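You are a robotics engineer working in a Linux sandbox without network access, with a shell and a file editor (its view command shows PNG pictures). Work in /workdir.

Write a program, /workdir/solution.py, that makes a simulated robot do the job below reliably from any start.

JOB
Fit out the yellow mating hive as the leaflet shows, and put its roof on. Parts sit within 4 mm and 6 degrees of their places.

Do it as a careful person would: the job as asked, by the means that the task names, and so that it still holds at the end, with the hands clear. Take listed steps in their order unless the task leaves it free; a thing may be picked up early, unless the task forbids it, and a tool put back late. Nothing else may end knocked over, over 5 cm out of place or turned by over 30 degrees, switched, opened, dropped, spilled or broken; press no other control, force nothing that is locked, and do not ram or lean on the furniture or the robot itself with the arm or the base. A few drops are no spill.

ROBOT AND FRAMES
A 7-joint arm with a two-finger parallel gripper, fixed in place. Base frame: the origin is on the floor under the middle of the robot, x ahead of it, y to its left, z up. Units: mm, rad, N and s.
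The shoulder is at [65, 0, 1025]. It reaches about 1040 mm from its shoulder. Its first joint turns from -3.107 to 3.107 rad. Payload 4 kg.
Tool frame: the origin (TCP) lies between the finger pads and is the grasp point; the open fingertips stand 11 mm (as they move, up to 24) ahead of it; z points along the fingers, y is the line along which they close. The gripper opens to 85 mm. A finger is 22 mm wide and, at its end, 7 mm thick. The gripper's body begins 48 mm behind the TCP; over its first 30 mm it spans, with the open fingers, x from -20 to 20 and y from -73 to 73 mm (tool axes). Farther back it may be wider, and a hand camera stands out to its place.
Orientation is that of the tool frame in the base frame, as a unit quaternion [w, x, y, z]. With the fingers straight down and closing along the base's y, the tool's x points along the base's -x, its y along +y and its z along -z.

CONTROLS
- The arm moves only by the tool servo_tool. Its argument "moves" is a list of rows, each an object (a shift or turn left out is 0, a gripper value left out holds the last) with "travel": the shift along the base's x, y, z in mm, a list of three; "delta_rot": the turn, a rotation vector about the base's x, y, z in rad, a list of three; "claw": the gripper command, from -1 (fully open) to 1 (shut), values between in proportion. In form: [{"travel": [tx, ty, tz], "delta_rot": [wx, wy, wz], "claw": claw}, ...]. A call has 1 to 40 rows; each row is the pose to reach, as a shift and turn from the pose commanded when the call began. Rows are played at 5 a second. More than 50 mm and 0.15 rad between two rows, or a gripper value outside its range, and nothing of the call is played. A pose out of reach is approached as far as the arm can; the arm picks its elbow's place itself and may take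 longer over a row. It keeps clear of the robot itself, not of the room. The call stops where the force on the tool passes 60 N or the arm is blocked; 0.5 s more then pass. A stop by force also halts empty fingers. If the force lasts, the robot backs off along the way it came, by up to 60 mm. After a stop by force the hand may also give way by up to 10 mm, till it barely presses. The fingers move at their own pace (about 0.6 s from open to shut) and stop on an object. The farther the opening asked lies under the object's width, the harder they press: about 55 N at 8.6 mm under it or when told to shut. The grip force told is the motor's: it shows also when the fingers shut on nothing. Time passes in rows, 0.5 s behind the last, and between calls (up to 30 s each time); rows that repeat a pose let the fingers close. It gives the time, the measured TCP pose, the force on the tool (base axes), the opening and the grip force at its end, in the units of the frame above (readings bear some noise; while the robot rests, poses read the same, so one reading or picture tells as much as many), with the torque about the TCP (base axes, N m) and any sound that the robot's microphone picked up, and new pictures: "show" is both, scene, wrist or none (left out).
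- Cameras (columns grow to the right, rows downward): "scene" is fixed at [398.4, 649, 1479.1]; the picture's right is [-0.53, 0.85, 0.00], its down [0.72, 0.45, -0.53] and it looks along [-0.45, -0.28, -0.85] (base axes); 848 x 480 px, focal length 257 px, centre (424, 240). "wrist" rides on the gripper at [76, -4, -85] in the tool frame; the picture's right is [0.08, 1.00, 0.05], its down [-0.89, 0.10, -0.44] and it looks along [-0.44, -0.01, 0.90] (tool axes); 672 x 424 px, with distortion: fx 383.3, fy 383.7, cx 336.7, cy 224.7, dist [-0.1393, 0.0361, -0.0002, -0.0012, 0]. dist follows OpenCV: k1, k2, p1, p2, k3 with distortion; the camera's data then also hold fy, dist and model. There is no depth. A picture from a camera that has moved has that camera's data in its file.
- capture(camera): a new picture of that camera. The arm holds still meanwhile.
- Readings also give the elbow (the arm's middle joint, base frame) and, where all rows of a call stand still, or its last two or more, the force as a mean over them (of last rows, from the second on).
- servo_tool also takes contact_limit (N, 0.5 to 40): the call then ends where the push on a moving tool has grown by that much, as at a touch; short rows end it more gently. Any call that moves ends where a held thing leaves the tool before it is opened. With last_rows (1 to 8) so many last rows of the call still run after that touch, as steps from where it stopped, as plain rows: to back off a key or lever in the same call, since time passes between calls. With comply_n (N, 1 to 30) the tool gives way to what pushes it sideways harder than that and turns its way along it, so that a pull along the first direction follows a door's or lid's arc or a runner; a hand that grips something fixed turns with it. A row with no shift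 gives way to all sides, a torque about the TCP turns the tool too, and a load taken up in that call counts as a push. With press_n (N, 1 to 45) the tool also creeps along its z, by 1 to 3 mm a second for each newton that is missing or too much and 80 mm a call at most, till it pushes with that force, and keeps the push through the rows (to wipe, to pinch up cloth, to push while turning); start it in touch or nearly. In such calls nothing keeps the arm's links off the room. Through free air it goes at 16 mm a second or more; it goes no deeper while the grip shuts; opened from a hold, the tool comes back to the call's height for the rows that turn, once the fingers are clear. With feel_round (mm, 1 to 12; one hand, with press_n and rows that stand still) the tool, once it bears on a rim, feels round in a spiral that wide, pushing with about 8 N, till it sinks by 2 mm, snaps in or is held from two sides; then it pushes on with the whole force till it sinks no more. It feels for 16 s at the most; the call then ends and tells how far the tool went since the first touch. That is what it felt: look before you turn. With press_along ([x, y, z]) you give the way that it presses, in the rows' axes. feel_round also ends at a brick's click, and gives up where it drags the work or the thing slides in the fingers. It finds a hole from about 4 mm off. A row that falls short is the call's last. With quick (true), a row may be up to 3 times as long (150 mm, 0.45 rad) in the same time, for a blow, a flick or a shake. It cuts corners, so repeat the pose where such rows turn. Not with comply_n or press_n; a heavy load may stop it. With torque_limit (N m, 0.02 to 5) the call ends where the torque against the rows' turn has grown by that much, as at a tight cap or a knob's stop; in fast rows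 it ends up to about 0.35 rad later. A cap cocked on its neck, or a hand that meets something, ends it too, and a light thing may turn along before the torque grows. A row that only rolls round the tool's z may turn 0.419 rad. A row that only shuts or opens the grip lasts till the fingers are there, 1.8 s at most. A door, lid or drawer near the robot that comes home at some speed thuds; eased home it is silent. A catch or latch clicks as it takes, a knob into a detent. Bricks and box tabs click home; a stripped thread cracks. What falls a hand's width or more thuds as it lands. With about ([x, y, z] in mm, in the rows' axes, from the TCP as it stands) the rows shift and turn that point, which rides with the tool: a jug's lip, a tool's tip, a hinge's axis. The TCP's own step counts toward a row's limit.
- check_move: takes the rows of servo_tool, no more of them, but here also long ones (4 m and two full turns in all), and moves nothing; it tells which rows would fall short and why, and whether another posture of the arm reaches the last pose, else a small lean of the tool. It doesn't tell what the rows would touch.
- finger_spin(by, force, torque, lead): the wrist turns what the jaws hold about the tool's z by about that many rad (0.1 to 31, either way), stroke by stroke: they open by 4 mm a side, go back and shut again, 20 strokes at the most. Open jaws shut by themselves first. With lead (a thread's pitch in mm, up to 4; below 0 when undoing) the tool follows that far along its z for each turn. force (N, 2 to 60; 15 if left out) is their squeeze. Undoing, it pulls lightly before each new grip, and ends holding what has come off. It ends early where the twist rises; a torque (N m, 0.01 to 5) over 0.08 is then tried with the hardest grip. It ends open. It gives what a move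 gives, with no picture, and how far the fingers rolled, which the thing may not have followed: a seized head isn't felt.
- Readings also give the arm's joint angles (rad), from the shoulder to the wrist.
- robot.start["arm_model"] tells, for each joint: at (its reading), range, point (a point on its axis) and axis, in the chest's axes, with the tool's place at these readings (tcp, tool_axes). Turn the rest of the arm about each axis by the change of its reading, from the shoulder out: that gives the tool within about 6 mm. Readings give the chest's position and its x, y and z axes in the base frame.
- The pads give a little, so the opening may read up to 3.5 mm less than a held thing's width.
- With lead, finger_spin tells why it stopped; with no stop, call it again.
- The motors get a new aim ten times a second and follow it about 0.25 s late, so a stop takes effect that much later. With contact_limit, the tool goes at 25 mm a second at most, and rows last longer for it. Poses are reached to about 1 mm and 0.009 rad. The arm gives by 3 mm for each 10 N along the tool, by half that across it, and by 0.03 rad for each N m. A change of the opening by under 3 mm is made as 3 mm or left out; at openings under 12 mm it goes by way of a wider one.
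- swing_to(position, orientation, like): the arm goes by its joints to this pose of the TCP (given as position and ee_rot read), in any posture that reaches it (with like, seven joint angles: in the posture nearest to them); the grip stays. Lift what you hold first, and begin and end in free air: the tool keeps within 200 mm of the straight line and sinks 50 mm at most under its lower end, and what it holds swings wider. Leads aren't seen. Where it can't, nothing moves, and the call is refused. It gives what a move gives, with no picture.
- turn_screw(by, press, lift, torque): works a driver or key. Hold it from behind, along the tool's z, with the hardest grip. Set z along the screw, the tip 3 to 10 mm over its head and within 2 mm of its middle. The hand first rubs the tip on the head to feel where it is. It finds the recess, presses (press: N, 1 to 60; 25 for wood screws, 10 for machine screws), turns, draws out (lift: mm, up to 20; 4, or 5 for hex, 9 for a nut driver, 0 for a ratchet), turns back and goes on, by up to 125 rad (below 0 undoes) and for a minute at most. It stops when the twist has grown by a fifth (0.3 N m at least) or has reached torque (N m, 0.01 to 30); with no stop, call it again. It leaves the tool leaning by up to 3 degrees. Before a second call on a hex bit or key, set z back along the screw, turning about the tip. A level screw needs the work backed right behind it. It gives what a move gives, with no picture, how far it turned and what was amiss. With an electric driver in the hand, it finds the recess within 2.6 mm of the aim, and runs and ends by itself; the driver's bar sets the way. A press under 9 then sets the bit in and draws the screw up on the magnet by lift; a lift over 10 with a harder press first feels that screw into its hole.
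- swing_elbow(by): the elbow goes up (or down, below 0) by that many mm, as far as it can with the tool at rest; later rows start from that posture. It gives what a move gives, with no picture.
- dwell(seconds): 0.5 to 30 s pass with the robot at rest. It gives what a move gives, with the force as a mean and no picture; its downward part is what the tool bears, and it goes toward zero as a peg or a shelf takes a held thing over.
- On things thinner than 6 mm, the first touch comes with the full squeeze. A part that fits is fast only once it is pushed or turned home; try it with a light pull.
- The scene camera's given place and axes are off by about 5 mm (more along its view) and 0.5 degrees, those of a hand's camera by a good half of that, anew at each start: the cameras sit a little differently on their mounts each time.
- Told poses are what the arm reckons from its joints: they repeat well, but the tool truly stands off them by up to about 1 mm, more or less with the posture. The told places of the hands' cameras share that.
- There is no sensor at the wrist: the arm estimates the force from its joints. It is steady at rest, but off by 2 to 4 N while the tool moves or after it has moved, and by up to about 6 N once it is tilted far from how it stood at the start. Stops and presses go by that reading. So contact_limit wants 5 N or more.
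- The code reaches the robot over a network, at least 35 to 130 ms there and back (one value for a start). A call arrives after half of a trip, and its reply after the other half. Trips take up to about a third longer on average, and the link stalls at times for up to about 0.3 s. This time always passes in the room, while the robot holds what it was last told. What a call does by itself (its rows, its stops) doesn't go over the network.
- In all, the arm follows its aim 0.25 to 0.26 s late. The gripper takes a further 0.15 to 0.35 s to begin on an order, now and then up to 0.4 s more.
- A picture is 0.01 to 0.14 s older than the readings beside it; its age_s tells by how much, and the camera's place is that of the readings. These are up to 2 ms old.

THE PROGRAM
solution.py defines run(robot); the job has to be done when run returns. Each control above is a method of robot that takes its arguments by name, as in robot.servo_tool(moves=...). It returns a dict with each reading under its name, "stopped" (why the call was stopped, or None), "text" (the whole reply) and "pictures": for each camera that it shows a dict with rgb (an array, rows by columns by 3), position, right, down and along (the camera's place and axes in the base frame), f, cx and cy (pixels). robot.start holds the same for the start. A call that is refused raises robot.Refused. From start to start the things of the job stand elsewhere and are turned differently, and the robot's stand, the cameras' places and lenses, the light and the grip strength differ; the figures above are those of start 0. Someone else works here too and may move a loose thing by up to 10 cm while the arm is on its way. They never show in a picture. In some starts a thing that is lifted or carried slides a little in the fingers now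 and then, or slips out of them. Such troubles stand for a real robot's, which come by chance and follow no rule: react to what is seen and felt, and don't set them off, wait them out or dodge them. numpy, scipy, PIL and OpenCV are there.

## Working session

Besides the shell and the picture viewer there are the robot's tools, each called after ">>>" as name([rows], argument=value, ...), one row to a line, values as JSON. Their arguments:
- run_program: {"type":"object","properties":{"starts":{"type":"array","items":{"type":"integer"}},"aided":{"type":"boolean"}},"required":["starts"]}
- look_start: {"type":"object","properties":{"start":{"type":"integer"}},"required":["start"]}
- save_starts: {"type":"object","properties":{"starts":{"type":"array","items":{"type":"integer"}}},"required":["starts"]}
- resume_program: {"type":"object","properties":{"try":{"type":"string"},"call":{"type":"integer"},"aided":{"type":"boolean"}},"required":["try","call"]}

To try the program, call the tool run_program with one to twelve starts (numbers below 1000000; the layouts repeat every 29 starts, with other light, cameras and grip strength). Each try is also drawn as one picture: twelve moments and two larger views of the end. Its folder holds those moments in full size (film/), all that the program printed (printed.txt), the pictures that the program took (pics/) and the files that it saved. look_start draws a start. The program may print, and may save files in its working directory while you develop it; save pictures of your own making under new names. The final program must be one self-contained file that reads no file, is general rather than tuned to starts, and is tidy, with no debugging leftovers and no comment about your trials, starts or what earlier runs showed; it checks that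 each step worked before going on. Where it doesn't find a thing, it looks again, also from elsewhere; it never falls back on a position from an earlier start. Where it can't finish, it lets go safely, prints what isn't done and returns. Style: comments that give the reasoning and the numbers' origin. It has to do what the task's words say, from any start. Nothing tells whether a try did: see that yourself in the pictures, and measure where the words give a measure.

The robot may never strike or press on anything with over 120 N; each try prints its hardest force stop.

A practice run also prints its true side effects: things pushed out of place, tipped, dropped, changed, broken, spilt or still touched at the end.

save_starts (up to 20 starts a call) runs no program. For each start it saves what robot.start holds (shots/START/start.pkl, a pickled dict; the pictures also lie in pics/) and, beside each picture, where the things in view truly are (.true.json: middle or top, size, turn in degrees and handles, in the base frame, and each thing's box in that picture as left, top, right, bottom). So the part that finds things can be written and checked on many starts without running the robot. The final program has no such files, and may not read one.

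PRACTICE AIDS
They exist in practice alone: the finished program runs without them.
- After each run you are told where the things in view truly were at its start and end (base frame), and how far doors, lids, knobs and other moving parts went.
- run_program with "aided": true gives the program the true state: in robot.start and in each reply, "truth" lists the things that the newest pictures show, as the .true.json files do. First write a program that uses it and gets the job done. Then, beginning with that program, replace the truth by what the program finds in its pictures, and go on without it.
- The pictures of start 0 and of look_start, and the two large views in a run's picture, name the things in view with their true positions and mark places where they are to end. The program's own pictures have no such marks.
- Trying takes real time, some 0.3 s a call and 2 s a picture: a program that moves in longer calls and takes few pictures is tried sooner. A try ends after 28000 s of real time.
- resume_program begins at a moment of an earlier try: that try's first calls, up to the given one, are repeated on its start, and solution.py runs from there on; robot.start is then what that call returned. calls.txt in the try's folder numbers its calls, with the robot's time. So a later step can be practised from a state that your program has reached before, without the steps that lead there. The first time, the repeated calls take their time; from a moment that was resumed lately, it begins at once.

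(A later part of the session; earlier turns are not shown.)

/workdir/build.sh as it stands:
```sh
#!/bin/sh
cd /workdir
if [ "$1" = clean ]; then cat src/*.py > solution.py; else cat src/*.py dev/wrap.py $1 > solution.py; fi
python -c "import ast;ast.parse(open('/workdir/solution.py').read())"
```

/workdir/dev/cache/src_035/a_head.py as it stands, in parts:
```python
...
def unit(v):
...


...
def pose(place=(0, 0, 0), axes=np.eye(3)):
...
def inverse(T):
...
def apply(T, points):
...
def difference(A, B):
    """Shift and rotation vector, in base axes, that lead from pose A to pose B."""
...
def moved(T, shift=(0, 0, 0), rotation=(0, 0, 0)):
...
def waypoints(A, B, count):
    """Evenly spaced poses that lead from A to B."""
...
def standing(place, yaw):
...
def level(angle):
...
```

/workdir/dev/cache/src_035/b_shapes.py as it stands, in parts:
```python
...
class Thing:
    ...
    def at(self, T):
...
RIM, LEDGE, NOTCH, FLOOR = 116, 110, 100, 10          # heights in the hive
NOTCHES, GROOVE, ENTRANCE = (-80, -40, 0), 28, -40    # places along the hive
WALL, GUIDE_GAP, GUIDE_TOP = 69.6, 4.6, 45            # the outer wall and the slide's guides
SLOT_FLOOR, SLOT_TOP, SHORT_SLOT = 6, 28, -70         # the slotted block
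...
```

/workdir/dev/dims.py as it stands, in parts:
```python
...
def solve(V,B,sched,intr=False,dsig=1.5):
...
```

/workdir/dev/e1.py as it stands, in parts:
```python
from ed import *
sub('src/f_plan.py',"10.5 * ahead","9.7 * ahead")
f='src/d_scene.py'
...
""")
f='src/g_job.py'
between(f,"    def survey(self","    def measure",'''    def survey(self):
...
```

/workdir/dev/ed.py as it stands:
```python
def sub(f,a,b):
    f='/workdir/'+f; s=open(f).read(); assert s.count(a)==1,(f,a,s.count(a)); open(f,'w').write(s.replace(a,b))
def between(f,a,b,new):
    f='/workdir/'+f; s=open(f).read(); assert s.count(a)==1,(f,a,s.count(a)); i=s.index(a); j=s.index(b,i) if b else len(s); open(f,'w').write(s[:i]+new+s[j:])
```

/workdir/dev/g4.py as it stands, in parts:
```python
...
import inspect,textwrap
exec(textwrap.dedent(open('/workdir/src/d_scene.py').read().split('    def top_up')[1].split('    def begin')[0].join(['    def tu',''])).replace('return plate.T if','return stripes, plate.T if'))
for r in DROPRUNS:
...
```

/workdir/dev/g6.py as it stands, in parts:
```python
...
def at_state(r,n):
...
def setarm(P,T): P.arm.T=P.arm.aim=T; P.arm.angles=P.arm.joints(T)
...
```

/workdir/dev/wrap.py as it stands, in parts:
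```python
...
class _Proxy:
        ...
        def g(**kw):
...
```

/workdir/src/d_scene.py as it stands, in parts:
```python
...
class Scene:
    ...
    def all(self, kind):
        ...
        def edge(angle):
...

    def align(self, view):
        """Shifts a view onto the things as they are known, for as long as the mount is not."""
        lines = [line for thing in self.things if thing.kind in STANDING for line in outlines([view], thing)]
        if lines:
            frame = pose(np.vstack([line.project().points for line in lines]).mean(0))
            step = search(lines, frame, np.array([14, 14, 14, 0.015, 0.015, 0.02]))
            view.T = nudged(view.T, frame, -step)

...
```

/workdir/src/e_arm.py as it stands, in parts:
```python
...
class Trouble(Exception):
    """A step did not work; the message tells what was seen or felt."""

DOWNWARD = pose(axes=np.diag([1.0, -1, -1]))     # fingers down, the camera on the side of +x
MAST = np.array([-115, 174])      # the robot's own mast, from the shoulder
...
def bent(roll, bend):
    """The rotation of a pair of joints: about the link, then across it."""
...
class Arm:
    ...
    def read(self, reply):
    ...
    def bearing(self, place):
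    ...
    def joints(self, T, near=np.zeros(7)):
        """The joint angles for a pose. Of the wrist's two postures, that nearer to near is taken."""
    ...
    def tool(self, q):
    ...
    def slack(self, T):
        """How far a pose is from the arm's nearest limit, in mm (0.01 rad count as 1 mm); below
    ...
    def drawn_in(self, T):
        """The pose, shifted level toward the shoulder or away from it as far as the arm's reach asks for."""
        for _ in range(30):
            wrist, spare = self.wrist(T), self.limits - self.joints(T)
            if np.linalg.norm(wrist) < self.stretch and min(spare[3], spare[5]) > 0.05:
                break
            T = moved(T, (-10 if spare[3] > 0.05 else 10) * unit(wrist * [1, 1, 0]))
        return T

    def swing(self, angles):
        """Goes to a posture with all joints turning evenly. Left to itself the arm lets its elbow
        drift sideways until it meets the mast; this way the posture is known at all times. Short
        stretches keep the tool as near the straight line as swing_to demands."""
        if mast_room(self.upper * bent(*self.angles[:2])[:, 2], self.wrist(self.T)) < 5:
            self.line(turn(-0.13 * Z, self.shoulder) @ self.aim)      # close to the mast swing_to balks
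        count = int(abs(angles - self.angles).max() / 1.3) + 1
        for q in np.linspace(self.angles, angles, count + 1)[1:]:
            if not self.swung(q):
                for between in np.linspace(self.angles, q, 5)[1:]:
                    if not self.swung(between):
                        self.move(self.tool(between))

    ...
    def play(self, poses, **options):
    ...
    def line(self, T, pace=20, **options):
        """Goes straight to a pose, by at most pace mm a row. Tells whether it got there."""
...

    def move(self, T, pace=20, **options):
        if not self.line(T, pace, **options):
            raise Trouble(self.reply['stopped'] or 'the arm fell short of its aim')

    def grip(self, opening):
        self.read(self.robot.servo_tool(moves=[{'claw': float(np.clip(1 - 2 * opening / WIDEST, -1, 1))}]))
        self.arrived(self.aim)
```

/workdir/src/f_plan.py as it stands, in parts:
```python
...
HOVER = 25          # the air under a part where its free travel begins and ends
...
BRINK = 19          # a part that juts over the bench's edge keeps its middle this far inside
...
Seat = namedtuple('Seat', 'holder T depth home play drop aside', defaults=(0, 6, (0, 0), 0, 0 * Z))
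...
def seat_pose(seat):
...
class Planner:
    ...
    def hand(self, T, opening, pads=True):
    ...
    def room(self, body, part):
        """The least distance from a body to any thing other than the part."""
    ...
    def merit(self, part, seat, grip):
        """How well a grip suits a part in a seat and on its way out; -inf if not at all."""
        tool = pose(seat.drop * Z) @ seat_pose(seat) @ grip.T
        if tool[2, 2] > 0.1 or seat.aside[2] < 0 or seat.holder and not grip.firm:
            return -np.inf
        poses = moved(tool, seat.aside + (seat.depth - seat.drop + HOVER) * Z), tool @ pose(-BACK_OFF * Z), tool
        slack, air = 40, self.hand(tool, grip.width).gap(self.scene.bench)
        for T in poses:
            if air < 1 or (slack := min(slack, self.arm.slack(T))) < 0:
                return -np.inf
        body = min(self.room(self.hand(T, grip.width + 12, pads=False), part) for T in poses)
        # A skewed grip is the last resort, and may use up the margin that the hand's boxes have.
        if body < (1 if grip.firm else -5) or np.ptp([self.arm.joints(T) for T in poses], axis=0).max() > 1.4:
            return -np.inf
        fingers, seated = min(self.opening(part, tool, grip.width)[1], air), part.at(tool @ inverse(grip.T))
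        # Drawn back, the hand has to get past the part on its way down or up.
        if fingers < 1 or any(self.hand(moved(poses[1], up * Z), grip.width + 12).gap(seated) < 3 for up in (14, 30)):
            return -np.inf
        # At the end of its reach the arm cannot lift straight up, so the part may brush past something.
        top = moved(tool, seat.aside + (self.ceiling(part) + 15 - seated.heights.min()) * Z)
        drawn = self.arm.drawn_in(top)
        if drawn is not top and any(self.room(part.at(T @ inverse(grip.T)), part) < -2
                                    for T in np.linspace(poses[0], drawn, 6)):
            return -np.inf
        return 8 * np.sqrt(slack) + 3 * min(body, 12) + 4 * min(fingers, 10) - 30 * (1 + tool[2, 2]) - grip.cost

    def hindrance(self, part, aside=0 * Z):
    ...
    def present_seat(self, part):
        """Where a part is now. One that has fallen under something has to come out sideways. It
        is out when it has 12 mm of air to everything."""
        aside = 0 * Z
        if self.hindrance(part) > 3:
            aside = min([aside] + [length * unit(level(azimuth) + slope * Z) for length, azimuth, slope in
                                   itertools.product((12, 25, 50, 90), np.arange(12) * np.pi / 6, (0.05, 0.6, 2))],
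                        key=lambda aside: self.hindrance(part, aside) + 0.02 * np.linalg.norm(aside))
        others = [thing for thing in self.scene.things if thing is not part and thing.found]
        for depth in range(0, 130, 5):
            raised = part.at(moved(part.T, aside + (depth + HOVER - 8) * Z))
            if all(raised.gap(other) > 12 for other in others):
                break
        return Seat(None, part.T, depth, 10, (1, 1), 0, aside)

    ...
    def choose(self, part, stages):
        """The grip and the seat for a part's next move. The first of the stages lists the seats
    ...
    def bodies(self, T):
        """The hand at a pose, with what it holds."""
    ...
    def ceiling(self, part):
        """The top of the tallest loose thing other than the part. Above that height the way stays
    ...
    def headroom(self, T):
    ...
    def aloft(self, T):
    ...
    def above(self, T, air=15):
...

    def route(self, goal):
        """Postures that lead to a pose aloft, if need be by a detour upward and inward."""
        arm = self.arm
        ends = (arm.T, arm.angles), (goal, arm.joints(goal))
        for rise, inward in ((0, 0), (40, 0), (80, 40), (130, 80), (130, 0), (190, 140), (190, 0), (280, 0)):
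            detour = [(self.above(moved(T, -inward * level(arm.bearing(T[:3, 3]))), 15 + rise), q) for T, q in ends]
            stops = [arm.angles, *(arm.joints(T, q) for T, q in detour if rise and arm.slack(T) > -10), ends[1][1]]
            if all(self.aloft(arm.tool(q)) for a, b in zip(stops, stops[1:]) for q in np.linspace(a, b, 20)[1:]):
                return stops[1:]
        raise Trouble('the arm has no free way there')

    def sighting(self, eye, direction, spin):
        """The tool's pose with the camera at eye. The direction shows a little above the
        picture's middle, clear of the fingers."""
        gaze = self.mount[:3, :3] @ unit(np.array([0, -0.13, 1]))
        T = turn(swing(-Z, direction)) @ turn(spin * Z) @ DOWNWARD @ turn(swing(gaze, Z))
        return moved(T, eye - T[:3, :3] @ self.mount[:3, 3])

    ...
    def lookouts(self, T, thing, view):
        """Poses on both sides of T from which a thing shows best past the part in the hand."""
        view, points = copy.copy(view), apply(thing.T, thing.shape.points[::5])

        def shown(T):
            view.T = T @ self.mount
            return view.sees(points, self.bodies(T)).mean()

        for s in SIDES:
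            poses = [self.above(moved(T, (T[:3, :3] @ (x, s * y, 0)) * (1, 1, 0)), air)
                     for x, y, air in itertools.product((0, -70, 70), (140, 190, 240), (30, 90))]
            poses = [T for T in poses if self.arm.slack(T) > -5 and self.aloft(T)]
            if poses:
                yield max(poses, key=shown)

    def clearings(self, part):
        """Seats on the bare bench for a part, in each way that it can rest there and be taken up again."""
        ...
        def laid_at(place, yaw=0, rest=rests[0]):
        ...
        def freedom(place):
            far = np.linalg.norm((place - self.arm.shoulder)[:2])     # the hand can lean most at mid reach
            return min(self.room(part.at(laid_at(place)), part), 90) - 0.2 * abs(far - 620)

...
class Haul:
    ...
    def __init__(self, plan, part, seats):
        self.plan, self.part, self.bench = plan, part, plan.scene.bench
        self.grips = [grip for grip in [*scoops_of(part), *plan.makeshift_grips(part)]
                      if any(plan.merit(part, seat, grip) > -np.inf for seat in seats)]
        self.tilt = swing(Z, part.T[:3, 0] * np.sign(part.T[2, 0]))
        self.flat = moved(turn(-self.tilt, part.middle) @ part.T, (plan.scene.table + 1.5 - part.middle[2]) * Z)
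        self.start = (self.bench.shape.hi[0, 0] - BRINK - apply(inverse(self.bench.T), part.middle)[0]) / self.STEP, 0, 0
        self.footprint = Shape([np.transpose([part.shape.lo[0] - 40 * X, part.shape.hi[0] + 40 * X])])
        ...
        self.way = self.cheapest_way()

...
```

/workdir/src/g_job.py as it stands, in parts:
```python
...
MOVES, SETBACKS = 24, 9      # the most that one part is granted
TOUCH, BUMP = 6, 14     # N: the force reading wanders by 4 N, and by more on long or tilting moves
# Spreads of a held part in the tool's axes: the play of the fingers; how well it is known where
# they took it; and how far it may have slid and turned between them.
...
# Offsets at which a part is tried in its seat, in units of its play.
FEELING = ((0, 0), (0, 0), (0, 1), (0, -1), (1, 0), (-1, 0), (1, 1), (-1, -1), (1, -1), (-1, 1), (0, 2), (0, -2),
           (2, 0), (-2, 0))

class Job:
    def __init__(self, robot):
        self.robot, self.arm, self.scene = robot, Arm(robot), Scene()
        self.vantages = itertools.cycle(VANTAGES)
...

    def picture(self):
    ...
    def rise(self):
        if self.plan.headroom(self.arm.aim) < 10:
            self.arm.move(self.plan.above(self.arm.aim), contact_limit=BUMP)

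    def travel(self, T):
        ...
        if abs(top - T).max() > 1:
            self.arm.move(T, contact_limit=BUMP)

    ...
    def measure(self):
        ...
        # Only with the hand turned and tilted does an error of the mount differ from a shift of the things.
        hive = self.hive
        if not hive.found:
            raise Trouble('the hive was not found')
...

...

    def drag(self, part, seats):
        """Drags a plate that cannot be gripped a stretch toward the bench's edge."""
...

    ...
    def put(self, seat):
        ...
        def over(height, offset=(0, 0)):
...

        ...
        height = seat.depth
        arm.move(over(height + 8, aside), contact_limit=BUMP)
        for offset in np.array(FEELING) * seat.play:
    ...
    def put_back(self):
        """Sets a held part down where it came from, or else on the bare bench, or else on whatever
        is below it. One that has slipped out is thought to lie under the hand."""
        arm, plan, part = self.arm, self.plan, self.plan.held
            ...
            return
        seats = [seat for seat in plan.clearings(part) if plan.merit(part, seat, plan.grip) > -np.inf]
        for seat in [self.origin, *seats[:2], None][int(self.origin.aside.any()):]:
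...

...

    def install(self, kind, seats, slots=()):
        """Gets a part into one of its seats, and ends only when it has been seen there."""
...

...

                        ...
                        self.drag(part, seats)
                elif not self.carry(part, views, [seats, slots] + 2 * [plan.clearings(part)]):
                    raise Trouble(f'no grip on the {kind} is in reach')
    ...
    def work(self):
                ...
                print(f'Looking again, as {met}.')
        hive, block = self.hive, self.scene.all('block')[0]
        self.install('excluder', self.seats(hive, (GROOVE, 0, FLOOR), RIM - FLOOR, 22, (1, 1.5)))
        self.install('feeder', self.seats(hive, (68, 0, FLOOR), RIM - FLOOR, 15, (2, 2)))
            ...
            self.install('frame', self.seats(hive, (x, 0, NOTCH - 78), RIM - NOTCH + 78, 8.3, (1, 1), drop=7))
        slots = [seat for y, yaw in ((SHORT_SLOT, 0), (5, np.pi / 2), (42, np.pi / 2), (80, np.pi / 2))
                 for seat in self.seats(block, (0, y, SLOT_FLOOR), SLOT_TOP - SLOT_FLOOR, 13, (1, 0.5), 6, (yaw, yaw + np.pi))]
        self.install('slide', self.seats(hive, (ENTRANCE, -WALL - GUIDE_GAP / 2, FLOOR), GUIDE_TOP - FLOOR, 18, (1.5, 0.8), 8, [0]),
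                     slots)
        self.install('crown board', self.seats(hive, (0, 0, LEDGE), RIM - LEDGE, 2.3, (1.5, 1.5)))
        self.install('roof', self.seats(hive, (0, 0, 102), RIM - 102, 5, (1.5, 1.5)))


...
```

```bash
cd /workdir && grep -n "TROUBLE stopped" -B18 -A22 runs/037_start82/log.txt | cut -c1-170; grep -n "TROUBLE the slide stops" -A16 runs/037_start82/log.txt | cut -c1-170
```

```text
298-  fit51 slide r.inspect [226, 228] 0.60(63) 0.64(63) [-0.5 -2.1 -0.4 | 0.2 0.2 0.2] ERR -0.1,1.7,-0.2/0.6 tilt 2
299-  choose 115+94 [  0.  -13.9  88.2] lean 0 w 15 True hive
300-TAKE slide cpu 70
301-   #229 t534 grip [-43. 592. 928.] e [-0.1  0.2  0.1] [-1.7 -3.2 -0.3] F [1.8, -0.3, 1.7] w 39.6
302-   #230 t537 swun [-39. 586. 885.] e [ 0.4 -0.6  0.2] [ 0.7 -4.4 -1.7] F [1.4, -0.3, -0.6] w 39.6
303-   #231 t538 play [-39. 586. 868.] e [ 0.4 -0.2  0.1] [ 0.7 -4.4  1. ] F [1.4, 0.5, 0.9] w 39.6
304-  fit52 slide r.take [226, 228, 232] 0.61(63) 0.63(63) 0.64(73) [0.0 0.2 -0.0 | 0.2 0.1 -0.0] ERR -0.2,1.6,-0.2/0.6 tilt 2
305-   #233 t540 play [-40. 586. 854.] e [ 0.1 -0.4 -0.6] [ 3.9 -5.1  1.4] F [1.1, -0.4, 0.9] w 39.6
306-   #234 t543 play [-40. 586. 823.] e [-0.1 -0.3 -0.5] [ 3.9 -5.1  1.4] F [1.2, -1.0, 1.5] w 39.6
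307-   #235 t544 grip [-40. 586. 823.] e [-0.1 -0.4  0. ] [-0.8 -0.8  1.4] F [0.6, -1.8, 1.6] w 15.2
308-   #236 t547 play [-40. 586. 868.] e [-0.3 -0.3  0. ] [-0.8 -0.8  1.4] F [1.8, 0.6, 0.1] w 15.2
309-PUT cpu 71
310-   #237 t550 play [-40. 586. 950.] e [-0.4 -0.4 -0.1] [-0.8 -0.8  1.4] F [-0.1, 0.8, 0.4] w 15.2
311-   #238 t554 swun [ 486.  531.  950.] e [ 0.5 -0.1  0.4] [ 0.9 -2.  -1.2] F [-0.2, -0.8, 0.1] w 15.2
312-  fit53 slide c._ [239] 0.49(58) [0.3 0.9 0.6 | 0.1 -0.1 -0.0] ERR -0.5,-0.0,1.0/-0.1 tilt 2
313-  hold [0.7 0.2 0.6 | -0.1 0.1 -0.0] total [0.7 0.2 0.6 | -0.1 0.1 -0.0]
314-  fit54 hive r.look [239] 0.80(514) [-0.2 0.8 -0.1 | -0.1 0.0 -0.0] ERR -0.2,0.1,0.3/-0.0 tilt 0
315-   #240 t557 play [ 488.  534.  927.] e [-4.5 -4.3 58.6] [-1.1  1.7 -0.8] F [-0.2, -0.2, 1.9] w 15.2 stopped in row 3: TOUCH
316:TROUBLE stopped in row 3: the force on the tool changed by as much as was asked; the commanded pose now lies on the row's line, as far along as the tool got
317-TAKE_STOCK slide cpu 71
318-PUT_BACK cpu 71
319-   #241 t558 grip [ 487.  533.  927.] e [-0.4  0.2  0. ] [ 0.4 -0.9 -1.1] F [-0.1, 0.5, 0.9] w 15.2
320-PUT cpu 71
321-   #242 t560 play [ 487.  533.  948.] e [-0.4 -0.  -0.9] [-2.4 -0.2 -1.1] F [0.0, 1.3, -0.3] w 15.2
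322-   #243 t563 swun [-40. 586. 949.] e [-0.2 -0.3  0.3] [-2.6  3.7  2.8] F [0.9, -0.7, 1.9] w 15.2
323-   #244 t568 play [-40. 586. 851.] e [-0.4  0.   0. ] [-2.6  3.7  2.8] F [0.7, 0.1, 1.6] w 14.7
324-   #245 t569 play [-40. 586. 847.] e [-0.4 -0.1  0. ] [-0.8  4.7  1.1] F [1.2, 0.4, 2.4] w 14.7
325-   #246 t570 play [-40. 586. 847.] e [-0.4  0.  36. ] [-2.6  3.7  2.8] F [1.0, 0.3, 2.3] w 14.7 stopped in row 4: TOUCH
326-  height 24.0 [ 0  0]
327-   #247 t572 play [-40. 586. 854.] e [-0.2 -0.1 -0.1] [-2.6  3.7  2.8] F [0.6, -0.3, 0.9] w 14.7
328-   #248 t573 play [-40. 587. 850.] e [-0.1  0.3 -0.2] [-2.6  3.7  2.8] F [1.2, -0.3, 1.0] w 14.7
329-   #249 t574 play [-40. 587. 847.] e [  0.    0.6  36. ] [-2.7  8.2  2.8] F [1.6, -0.4, 1.1] w 14.7 stopped in row 6: TOUCH
330-  height 24.0 [ 0  0]
331-   #250 t576 play [-39. 586. 854.] e [ 0.2 -0.4 -0.1] [ 4.  -4.1  1.1] F [0.8, -0.8, 0.1] w 14.7
332-   #251 t577 play [-40. 585. 851.] e [-0.1 -0.2 -0.1] [ 4.  -4.1  1.1] F [0.9, -0.6, 1.3] w 14.7
333-   #252 t578 play [-40. 586. 847.] e [  0.1   0.3  36. ] [ 4.  -4.1  1.1] F [1.5, -0.1, 2.1] w 14.7 stopped in row 6: TOUCH
334-  height 24.0 [ 0  1]
335-   #253 t580 play [-40. 586. 854.] e [ 0.1 -0.  -0.2] [ 4.  -4.1  1.1] F [1.7, 0.3, 0.5] w 14.7
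336-   #254 t581 play [-39. 588. 851.] e [-0.   0.4  0.2] [ 4.  -4.1  1.1] F [1.8, 0.3, 0.6] w 14.7
337-   #255 t582 play [-39. 588. 847.] e [-0.2  0.4 36.1] [ 4.  -4.1  1.1] F [2.3, -0.4, 2.4] w 14.7 stopped in row 6: TOUCH
338-  height 24.1 [ 0 -1]
380:TROUBLE the slide stops 24 mm above its place
381-   #287 t626 grip [-38. 585. 854.] e [ 0.   0.  -0.2] [ 4.  -4.1  1.1] F [1.7, -0.7, 1.1] w 14.7
382-   #288 t627 play [-38. 586. 847.] e [  0.    0.5  28.4] [ 1.3 -3.3  1.1] F [1.9, -1.1, 2.4] w 14.7 stopped in row 1: TOUCH
383-WITHDRAW cpu 71
384-   #289 t628 grip [-38. 586. 847.] e [ 0.   0.5 -0.1] [ 1.3 -3.3  1.1] F [1.9, -0.9, 1.7] w 25.5
385-   #290 t630 play [-38. 586. 892.] e [ 0.   0.2  0.4] [ 4.  -4.1  1.1] F [1.1, -0.3, -0.1] w 25.5
386-   #291 t632 grip [-38. 586. 892.] e [ 0.1  0.1  0. ] [ 4.  -4.1  1.1] F [1.1, -0.2, -0.1] w 84.9
387-   #292 t633 grip [-38. 586. 892.] e [ 0.1  0.1  0. ] [ 4.  -4.1  1.1] F [1.1, -0.2, -0.2] w 84.9
388-   #293 t636 swun [  126.   628.  1084.] e [ 0.3  0.1 -0.2] [ 4.6 -0.9 -1. ] F [2.2, -0.4, 0.5] w 84.9
389-   #295 t639 swun [  350.   479.  1077.] e [ 0.2  0.2  0.1] [ 1.2  5.2 -1.7] F [0.5, 1.5, 1.8] w 84.9
390-   #297 t641 swun [  549.   271.  1077.] e [-0.3 -0.3 -0.1] [ 2.6 -3.2  0.8] F [0.2, 1.1, 0.9] w 84.9
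391-   #299 t643 swun [ 620.   -8. 1077.] e [ 0.1 -0.8  0. ] [ 1.3 -5.4  0.6] F [0.3, 0.9, -0.3] w 84.9
392-   #301 t646 swun [ 539. -290. 1077.] e [ 0.1 -0.6 -0.3] [ 3.9  0.6  0.2] F [1.4, -0.4, 1.0] w 84.9
393-  update slide False 0.03 moved 0;
394-   #303 t654 swun [  501.   403.  1037.] e [ 0.1  0.3 -0.2] [ 3.5 -0.1  2.8] F [2.0, 0.1, 0.4] w 84.9
395-   #304 t657 swun [ -89.  593. 1020.] e [-0.4 -0.2 -0.2] [-5.5 -0.  -2.1] F [0.4, 0.3, 0.3] w 84.9
396-   #306 t661 swun [ -36.  496. 1009.] e [ 0.1 -0.3  0. ] [-1.1  2.9  2.2] F [1.2, 1.4, 0.5] w 84.9
```

```bash
cd /workdir/dev && export OMP_NUM_THREADS=1 && cp -r ../src cache/src_037 && python - <<'E'
from ed import *
sub('src/e_arm.py','''        for _ in range(30):
            wrist, spare = self.wrist(T), self.limits - self.joints(T)
            if np.linalg.norm(wrist) < self.stretch and min(spare[3], spare[5]) > 0.05:
                break
            T = moved(T, (-10 if spare[3] > 0.05 else 10) * unit(wrist * [1, 1, 0]))
        return T
''','''        for step in np.minimum(np.arange(1, 35), 10):
            wrist, spare = self.wrist(T), self.limits - self.joints(T)
            if np.linalg.norm(wrist) < self.stretch and min(spare[3], spare[5]) > 0.05:
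                break
            T = moved(T, (-step if spare[3] > 0.05 else step) * unit(wrist * [1, 1, 0]))
        return T

    def plumb_line(self, low, start, end):
        """Poses above a low one, from one height of the TCP to another, drawn in where they must be."""
        heights = np.linspace(start, end, int(abs(end - start) / 15) + 2)
        return [self.drawn_in(moved(low, (height - low[2, 3]) * Z)) for height in heights]

    def steered(self, q, place):
        """A posture with its shoulder and elbow turned so that the TCP comes as near a place as it can."""
        free = np.eye(7)[[0, 1, 3]]
        for _ in range(8):
            tcp = self.tool(q)[:3, 3]
            slopes = np.array([self.tool(q + 1e-3 * joint)[:3, 3] - tcp for joint in free]) * 1e3
            q = q + np.linalg.solve(slopes @ slopes.T + 50 ** 2 * np.eye(3), slopes @ (place - tcp)) @ free     # damped
            q[3] = np.clip(q[3], 0.3, self.limits[3] - 0.08)
        return q

    def mast_room(self, q):
        return mast_room(self.upper * bent(*q[:2])[:, 2], self.wrist(self.tool(q)))[0]
''')
sub('src/e_arm.py','''        if mast_room(self.upper * bent(*self.angles[:2])[:, 2], self.wrist(self.T)) < 5:''','''        if self.mast_room(self.angles) < 5:''')
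between('src/e_arm.py','''    def move(self, T, pace=20, **options):''','''    def grip(''','''    def insist(self, arrived):
        if not arrived:
            raise Trouble('the hand has met something' if self.reply['stopped'] else 'the arm fell short of its aim')

    def move(self, T, pace=20, **options):
        self.insist(self.line(T, pace, **options))

    def hoist(self, T):
        """Goes up or down to a pose, along the plumb line of the lower end."""
        low = min(T, self.aim, key=lambda end: end[2, 3])
        self.insist(self.play(self.plumb_line(low, self.aim[2, 3], T[2, 3]), contact_limit=BUMP))

''')
sub('src/g_job.py','''TOUCH, BUMP = 6, 14     # N: the force reading wanders by 4 N, and by more on long or tilting moves
''','')
sub('src/e_arm.py','''DOWNWARD = pose(''','''TOUCH, BUMP = 6, 14     # N: the force reading wanders by 4 N, and by more on long or tilting moves
DOWNWARD = pose(''')
sub('src/g_job.py','self.arm.move(self.plan.above(self.arm.aim), contact_limit=BUMP)','self.arm.hoist(self.plan.above(self.arm.aim))')
sub('src/g_job.py','''            self.arm.move(T, contact_limit=BUMP)''','''            self.arm.hoist(T)''')
sub('src/g_job.py','''        arm.move(over(height + 8, aside), contact_limit=BUMP)''','''        arm.hoist(over(height + 8, aside))''')
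between('src/f_plan.py','''        top = moved(tool, seat.aside + (self.ceiling''','''        return 8 * np.sqrt(slack)''','''        low, top = poses[0], tool[2, 3] + self.ceiling(part) + 15 - seated.heights.min()
        if self.arm.slack(moved(low, (top - low[2, 3]) * Z)) < 0 and any(
                self.room(part.at(T @ inverse(grip.T)), part) < -1 for T in self.arm.plumb_line(low, low[2, 3], top)):
            return -np.inf
''')
between('src/f_plan.py','''    def route(self, goal):''','''    def sighting(''','''    def routes(self, goal):
        """Lists of postures that lead to a pose, the best first. Joints that turn evenly may swing a
        part out over the floor, so a part goes along a straight line, in stretches too short to
        gather speed. Failing that, the way is direct, or makes a detour upward and inward."""
        arm = self.arm
        start, end = arm.tool(arm.angles), arm.joints(goal)
        if self.held:
            count = int(max(abs(end - arm.angles).max() / 0.45, np.linalg.norm(difference(start, goal)[0]) / 120)) + 2
            for air in (15, 40, 90):
                stops = []
                for q, T in zip(np.linspace(arm.angles, end, count)[1:-1], waypoints(start, goal, count - 1)):
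                    for _ in range(3):
                        q = arm.steered(q, T[:3, 3])
                        T = moved(T, max(air - self.headroom(arm.tool(q)), 0) * Z)
                    stops.append(q)
                if all(arm.mast_room(q) > 5 for q in stops):
                    yield stops + [end]
        yield [end]
        for air, inward in ((55, 0), (95, 40), (145, 80), (145, 0), (205, 140), (205, 0), (295, 0)):
            detour = [self.above(moved(T, -inward * level(arm.bearing(T[:3, 3]))), air) for T in (start, goal)]
            yield [arm.joints(T, near) for T, near in zip(detour, (arm.angles, end)) if arm.slack(T) > -10] + [end]

    def route(self, goal):
        """Postures that lead to a pose, with the hand aloft all the way."""
        for stops in self.routes(goal):
            if all(self.aloft(self.arm.tool(q)) for a, b in zip([self.arm.angles] + stops, stops)
                   for q in np.linspace(a, b, int(10 * abs(b - a).max()) + 3)[1:]):
                return stops
        raise Trouble('the arm has no free way there')

''')
sub('src/f_plan.py','''            poses = [T for T in poses if self.arm.slack(T) > -5 and self.aloft(T)]
''','''            poses = [T for T in poses if self.arm.slack(T) > -5 and self.aloft(T) and self.scene.inset(T[:3, 3]) > 70]
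''')
sub('src/f_plan.py','''"""Poses on both sides of T from which a thing shows best past the part in the hand."""''','''"""Poses on both sides of T, and over the bench, from which a thing shows best past the held part."""''')
sub('src/f_plan.py','''(self.bench.shape.hi[0, 0] - BRINK - apply(inverse(self.bench.T), part.middle)[0]) / self.STEP''','''(plan.scene.inset(part.middle) - BRINK) / self.STEP''')
sub('src/d_scene.py','''    def align(self, view):''','''    def inset(self, place):
        """How far a place lies behind the bench's front edge."""
        return self.bench.shape.hi[0, 0] - apply(inverse(self.bench.T), place)[0]

    def align(self, view):''')
between('src/g_job.py','''FEELING = (''','''

class Job''','''FEELING = ((0, 0), (0, 0), (0, 1), (0, -1), (1, 0), (-1, 0), (0, 2), (0, -2), (1, 1.5), (-1, -1.5), (1.5, -1), (-1.5, 1),
           (0, 3), (0, -3), (2, 0.5), (-2, -0.5), (0, 4), (0, -4))
''')
sub('src/f_plan.py','return Seat(None, part.T, depth, 10, (1, 1), 0, aside)','return Seat(None, part.T, depth, 10, (0.5, 0.5), 0, aside)')
sub('src/g_job.py','''        slots = [seat for y, yaw in ((SHORT_SLOT, 0), (5, np.pi / 2), (42, np.pi / 2), (80, np.pi / 2))
                 for seat in self.seats(block, (0, y, SLOT_FLOOR), SLOT_TOP - SLOT_FLOOR, 13, (1, 0.5), 6, (yaw, yaw + np.pi))]
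        self.install('slide', self.seats(hive, (ENTRANCE, -WALL - GUIDE_GAP / 2, FLOOR), GUIDE_TOP - FLOOR, 18, (1.5, 0.8), 8, [0]),
                     slots)
''','''        self.install('slide', self.seats(hive, (ENTRANCE, -WALL - GUIDE_GAP / 2, FLOOR), GUIDE_TOP - FLOOR, 18, (1.5, 0.8),
                                         drop=8, yaws=[0]))
''')
sub('src/g_job.py','''        hive, block = self.hive, self.scene.all('block')[0]
''','''        hive = self.hive
''')
sub('src/g_job.py','''    def drag(self, part, seats):''','''    def slots(self, part):
        """Seats in the slotted block, where the slide can stand while the hand changes its grip."""
        block = self.scene.all('block')[0]
        places = (SHORT_SLOT, 0), (5, np.pi / 2), (42, np.pi / 2), (80, np.pi / 2)
        return [seat for y, yaw in places if part.kind == 'slide' and block.found for seat in self.seats(
            block, (0, y, SLOT_FLOOR), SLOT_TOP - SLOT_FLOOR, 13, (1, 0.5), drop=6, yaws=(yaw, yaw + np.pi))]

    def drag(self, part, seats):''')
sub('src/g_job.py','def install(self, kind, seats, slots=()):','def install(self, kind, seats):')
sub('src/g_job.py','[seats, slots] + 2 *','[seats, self.slots(part)] + 2 *')
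sub('src/g_job.py','''        seats = [seat for seat in plan.clearings(part) if plan''','''        seats = [seat for seat in plan.clearings(part) + self.slots(part) if plan''')
sub('src/g_job.py','''or else on the bare bench, or else on whatever
        is below it.''','''or else in another free place, or else on
        whatever is below it.''')
E
cat > h6.py <<'E'
from g6 import *
def seats(k,holder, place, depth, home, play, drop=0, yaws=(0, np.pi)): return [Seat(holder, standing(k*np.array(place), yaw), k*depth, k*home, play, drop) for yaw in yaws]
def stats(P,R):
    a=P.arm; S=P.scene; Q=[q for x,y in zip([a.angles]+R,R) for q in np.linspace(x,y,12)]; M=np.array([P.bodies(a.tool(q))[1].middle for q in Q]); B=apply(inverse(S.bench.T),M)
    return 'n%d len%.0f up%.0f in%.0f m%.0f'%(len(R),np.linalg.norm(np.diff(M[:,:2],axis=0),axis=1).sum(),M[:,2].max()-S.table,min((S.bench.shape.hi[0]-B)[:,:2].min(),(B-S.bench.shape.lo[0])[:,1].min()),min(map(a.mast_room,Q)))
for d in sorted(glob.glob('/workdir/runs/03[57]_start*'))[int(sys.argv[1])::2]:
    r=d.split('/')[-1][1:].replace('start',''); n=int([l for l in open(d+'/log.txt').read().split('TAKE slide')[0].split('\n') if l.startswith('   #')][-1].split()[0][1:])
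    S,P=at_state(r,n); a=P.arm; t=S.all('slide')[0]; h=S.all('hive')[0]; b=S.all('block')[0]; k=S.size
    slots = [seat for y, yaw in ((SHORT_SLOT, 0), (5, np.pi / 2), (42, np.pi / 2), (80, np.pi / 2)) for seat in seats(k,b, (0, y, SLOT_FLOOR), SLOT_TOP - SLOT_FLOOR, 13, (1, 0.5), 6, (yaw, yaw + np.pi))]
    fin=seats(k,h, (ENTRANCE, -WALL - GUIDE_GAP / 2, FLOOR), GUIDE_TOP - FLOOR, 18, (1.5, 0.8), 8, [0]); out=[]
    for _ in range(4):
        P.held=None; g,seat=P.choose(t,[fin,slots]+2*[P.clearings(t)]); P.held,P.grip=t,g; a.opening=g.width
        T=P.above(t.T@g.T); setarm(P,T); G=P.above(moved(seat_pose(seat)@g.T,(seat.depth+HOVER)*Z)); R=P.route(G)
        i=[np.allclose(x[0],R[0]) and len(x)==len(R) for x in P.routes(G)].index(True)
        out.append('[%d %s / %s]'%(i,stats(P,R),stats(P,[a.joints(G)])[3:])); t.T=seat_pose(seat)
        if seat.holder is h: break
    print(r,*out)
E
(python h6.py 0 > /tmp/o0 2>&1 &  python h6.py 1 > /tmp/o1 2>&1; wait); cat /tmp/o0 /tmp/o1
```

```text
35_58 [0 n8 len897 up146 in54 m33 / len991 up135 in54 m33] [0 n8 len877 up172 in154 m28 / len909 up172 in154 m28] [0 n7 len302 up173 in186 m28 / len310 up173 in186 m28]
35_72 [0 n8 len232 up187 in218 m24 / len768 up260 in-41 m24] [0 n9 len332 up173 in208 m27 / len347 up178 in208 m27]
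35_74 [2 n3 len425 up250 in57 m-1 / len375 up170 in82 m20] [0 n5 len465 up173 in82 m31 / len480 up170 in82 m31]
35_76 [0 n7 len166 up181 in178 m25 / len907 up285 in-65 m25] [0 n5 len523 up172 in178 m34 / len537 up171 in178 m34]
35_78 [0 n6 len234 up174 in81 m61 / len234 up172 in81 m61] [0 n5 len522 up174 in81 m28 / len536 up172 in81 m28]
35_80 [0 n6 len172 up172 in263 m24 / len612 up171 in263 m103] [0 n6 len384 up172 in230 m68 / len405 up180 in230 m68]
37_76 [0 n7 len816 up148 in118 m34 / len899 up141 in118 m34] [0 n7 len787 up188 in108 m27 / len794 up188 in118 m27] [0 n5 len522 up172 in178 m34 / len536 up171 in178 m34]
37_83 [1 n3 len171 up191 in212 m66 / len214 up171 in175 m66] [0 n6 len425 up175 in122 m46 / len464 up191 in122 m46]
37_85 [1 n6 len229 up201 in211 m27 / len642 up181 in99 m27] [0 n6 len355 up175 in211 m71 / len367 up175 in211 m71]
37_87 [0 n8 len897 up146 in54 m33 / len992 up135 in54 m33] [0 n8 len877 up172 in156 m28 / len909 up172 in156 m28] [0 n7 len304 up173 in186 m28 / len311 up173 in186 m28]
37_89 [0 n8 len224 up184 in41 m19 / len1006 up308 in-145 m19] [0 n5 len496 up176 in115 m26 / len545 up198 in115 m26]
37_91 [0 n4 len234 up172 in156 m83 / len251 up171 in156 m83] [0 n4 len465 up173 in156 m105 / len489 up179 in156 m105]
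35_68 [1 n3 len141 up193 in101 m39 / len168 up176 in92 m39] [0 n4 len396 up174 in197 m51 / len423 up186 in197 m51]
35_73 [0 n9 len1043 up160 in154 m27 / len1187 up135 in154 m27] [0 n9 len959 up176 in105 m46 / len1063 up170 in105 m46] [0 n4 len376 up171 in105 m37 / len384 up171 in105 m37]
35_75 [1 n3 len285 up210 in110 m25 / len238 up170 in134 m25] [0 n5 len488 up175 in166 m27 / len511 up183 in159 m27]
35_77 [0 n6 len330 up171 in78 m32 / len662 up171 in78 m32] [0 n7 len403 up174 in78 m110 / len429 up183 in78 m110]
35_79 [0 n4 len141 up175 in171 m34 / len143 up172 in171 m36] [0 n9 len382 up173 in200 m40 / len405 up181 in200 m40]
35_81 [0 n7 len295 up184 in105 m26 / len724 up312 in-52 m26] [0 n4 len460 up172 in95 m27 / len480 up177 in95 m27]
37_82 [0 n4 len430 up135 in112 m94 / len444 up136 in112 m94] [0 n7 len781 up173 in84 m26 / len799 up171 in112 m26] [0 n5 len533 up172 in121 m33 / len552 up171 in121 m33]
37_84 [0 n7 len803 up140 in125 m106 / len850 up135 in125 m106] [0 n8 len905 up174 in125 m25 / len971 up171 in125 m25] [0 n4 len439 up173 in123 m65 / len465 up183 in123 m65]
37_86 [0 n6 len115 up175 in229 m90 / len220 up172 in176 m90] [0 n5 len390 up175 in222 m59 / len411 up178 in222 m59]
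37_88 [0 n6 len118 up176 in38 m31 / len154 up173 in38 m33] [0 n4 len451 up173 in150 m93 / len461 up173 in150 m93]
37_90 [0 n7 len196 up180 in79 m31 / len844 up292 in-121 m31] [0 n5 len478 up173 in79 m30 / len499 up176 in79 m30]
37_92 [0 n7 len255 up137 in104 m81 / len262 up137 in104 m81] [0 n5 len471 up174 in76 m31 / len524 up172 in27 m31] [0 n5 len482 up175 in76 m25 / len500 up176 in76 m25]
```

```bash
cd /workdir/dev && export OMP_NUM_THREADS=1 && python - <<'E'
from ed import *
sub('src/f_plan.py','''        return 8 * np.sqrt(slack) + 3 * min(body, 12) + 4 * min(fingers, 10) - 30 * (1 + tool[2, 2]) - grip.cost
''','''        cost = grip.cost + 30 * (1 + tool[2, 2]) + 0.02 * np.linalg.norm(seated.middle - part.middle)
        return 8 * np.sqrt(slack) + 3 * min(body, 12) + 4 * min(fingers, 10) - cost
''')
sub('src/f_plan.py','''            return min(self.room(part.at(laid_at(place)), part), 90) - 0.2 * abs(far - 620)''','''            return min(self.room(part.at(laid_at(place)), part), self.scene.inset(place) - 40, 90) - 0.2 * abs(far - 620)''')
E
sed -i "s| / %s\]'%(i,stats(P,R),stats(P,\[a.joints(G)\])\[3:\]))| M%.0f]'%(i,stats(P,R),P.merit(t,seat,g)))|" h6.py
(python h6.py 0 > /tmp/o0 2>&1 &  python h6.py 1 > /tmp/o1 2>&1; wait); cat /tmp/o0 /tmp/o1 | awk 'NF>16'; cd ..; ./build.sh
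```

```text
35_58 [0 n5 len359 up138 in54 m33 M115] [1 n3 len374 up200 in76 m27 M100] [0 n7 len302 up173 in186 m28 M71]
37_76 [0 n7 len144 up147 in229 m47 M46] [0 n8 len128 up177 in178 m28 M112] [0 n5 len522 up172 in178 m34 M95]
37_87 [0 n5 len359 up138 in54 m33 M115] [1 n3 len374 up200 in77 m26 M99] [0 n7 len304 up173 in186 m28 M71]
35_73 [0 n2 len233 up135 in154 m27 M87] [0 n7 len220 up171 in119 m30 M101] [0 n6 len376 up173 in119 m45 M113]
37_82 [0 n1 len44 up135 in146 m31 M103] [0 n5 len393 up171 in116 m26 M110] [0 n5 len533 up172 in121 m33 M83]
37_84 [0 n7 len391 up142 in234 m106 M93] [0 n5 len505 up171 in193 m25 M99] [0 n4 len439 up173 in123 m65 M88]
37_92 [0 n7 len255 up137 in104 m81 M83] [0 n5 len471 up174 in76 m31 M108] [0 n5 len482 up175 in76 m25 M114]
```

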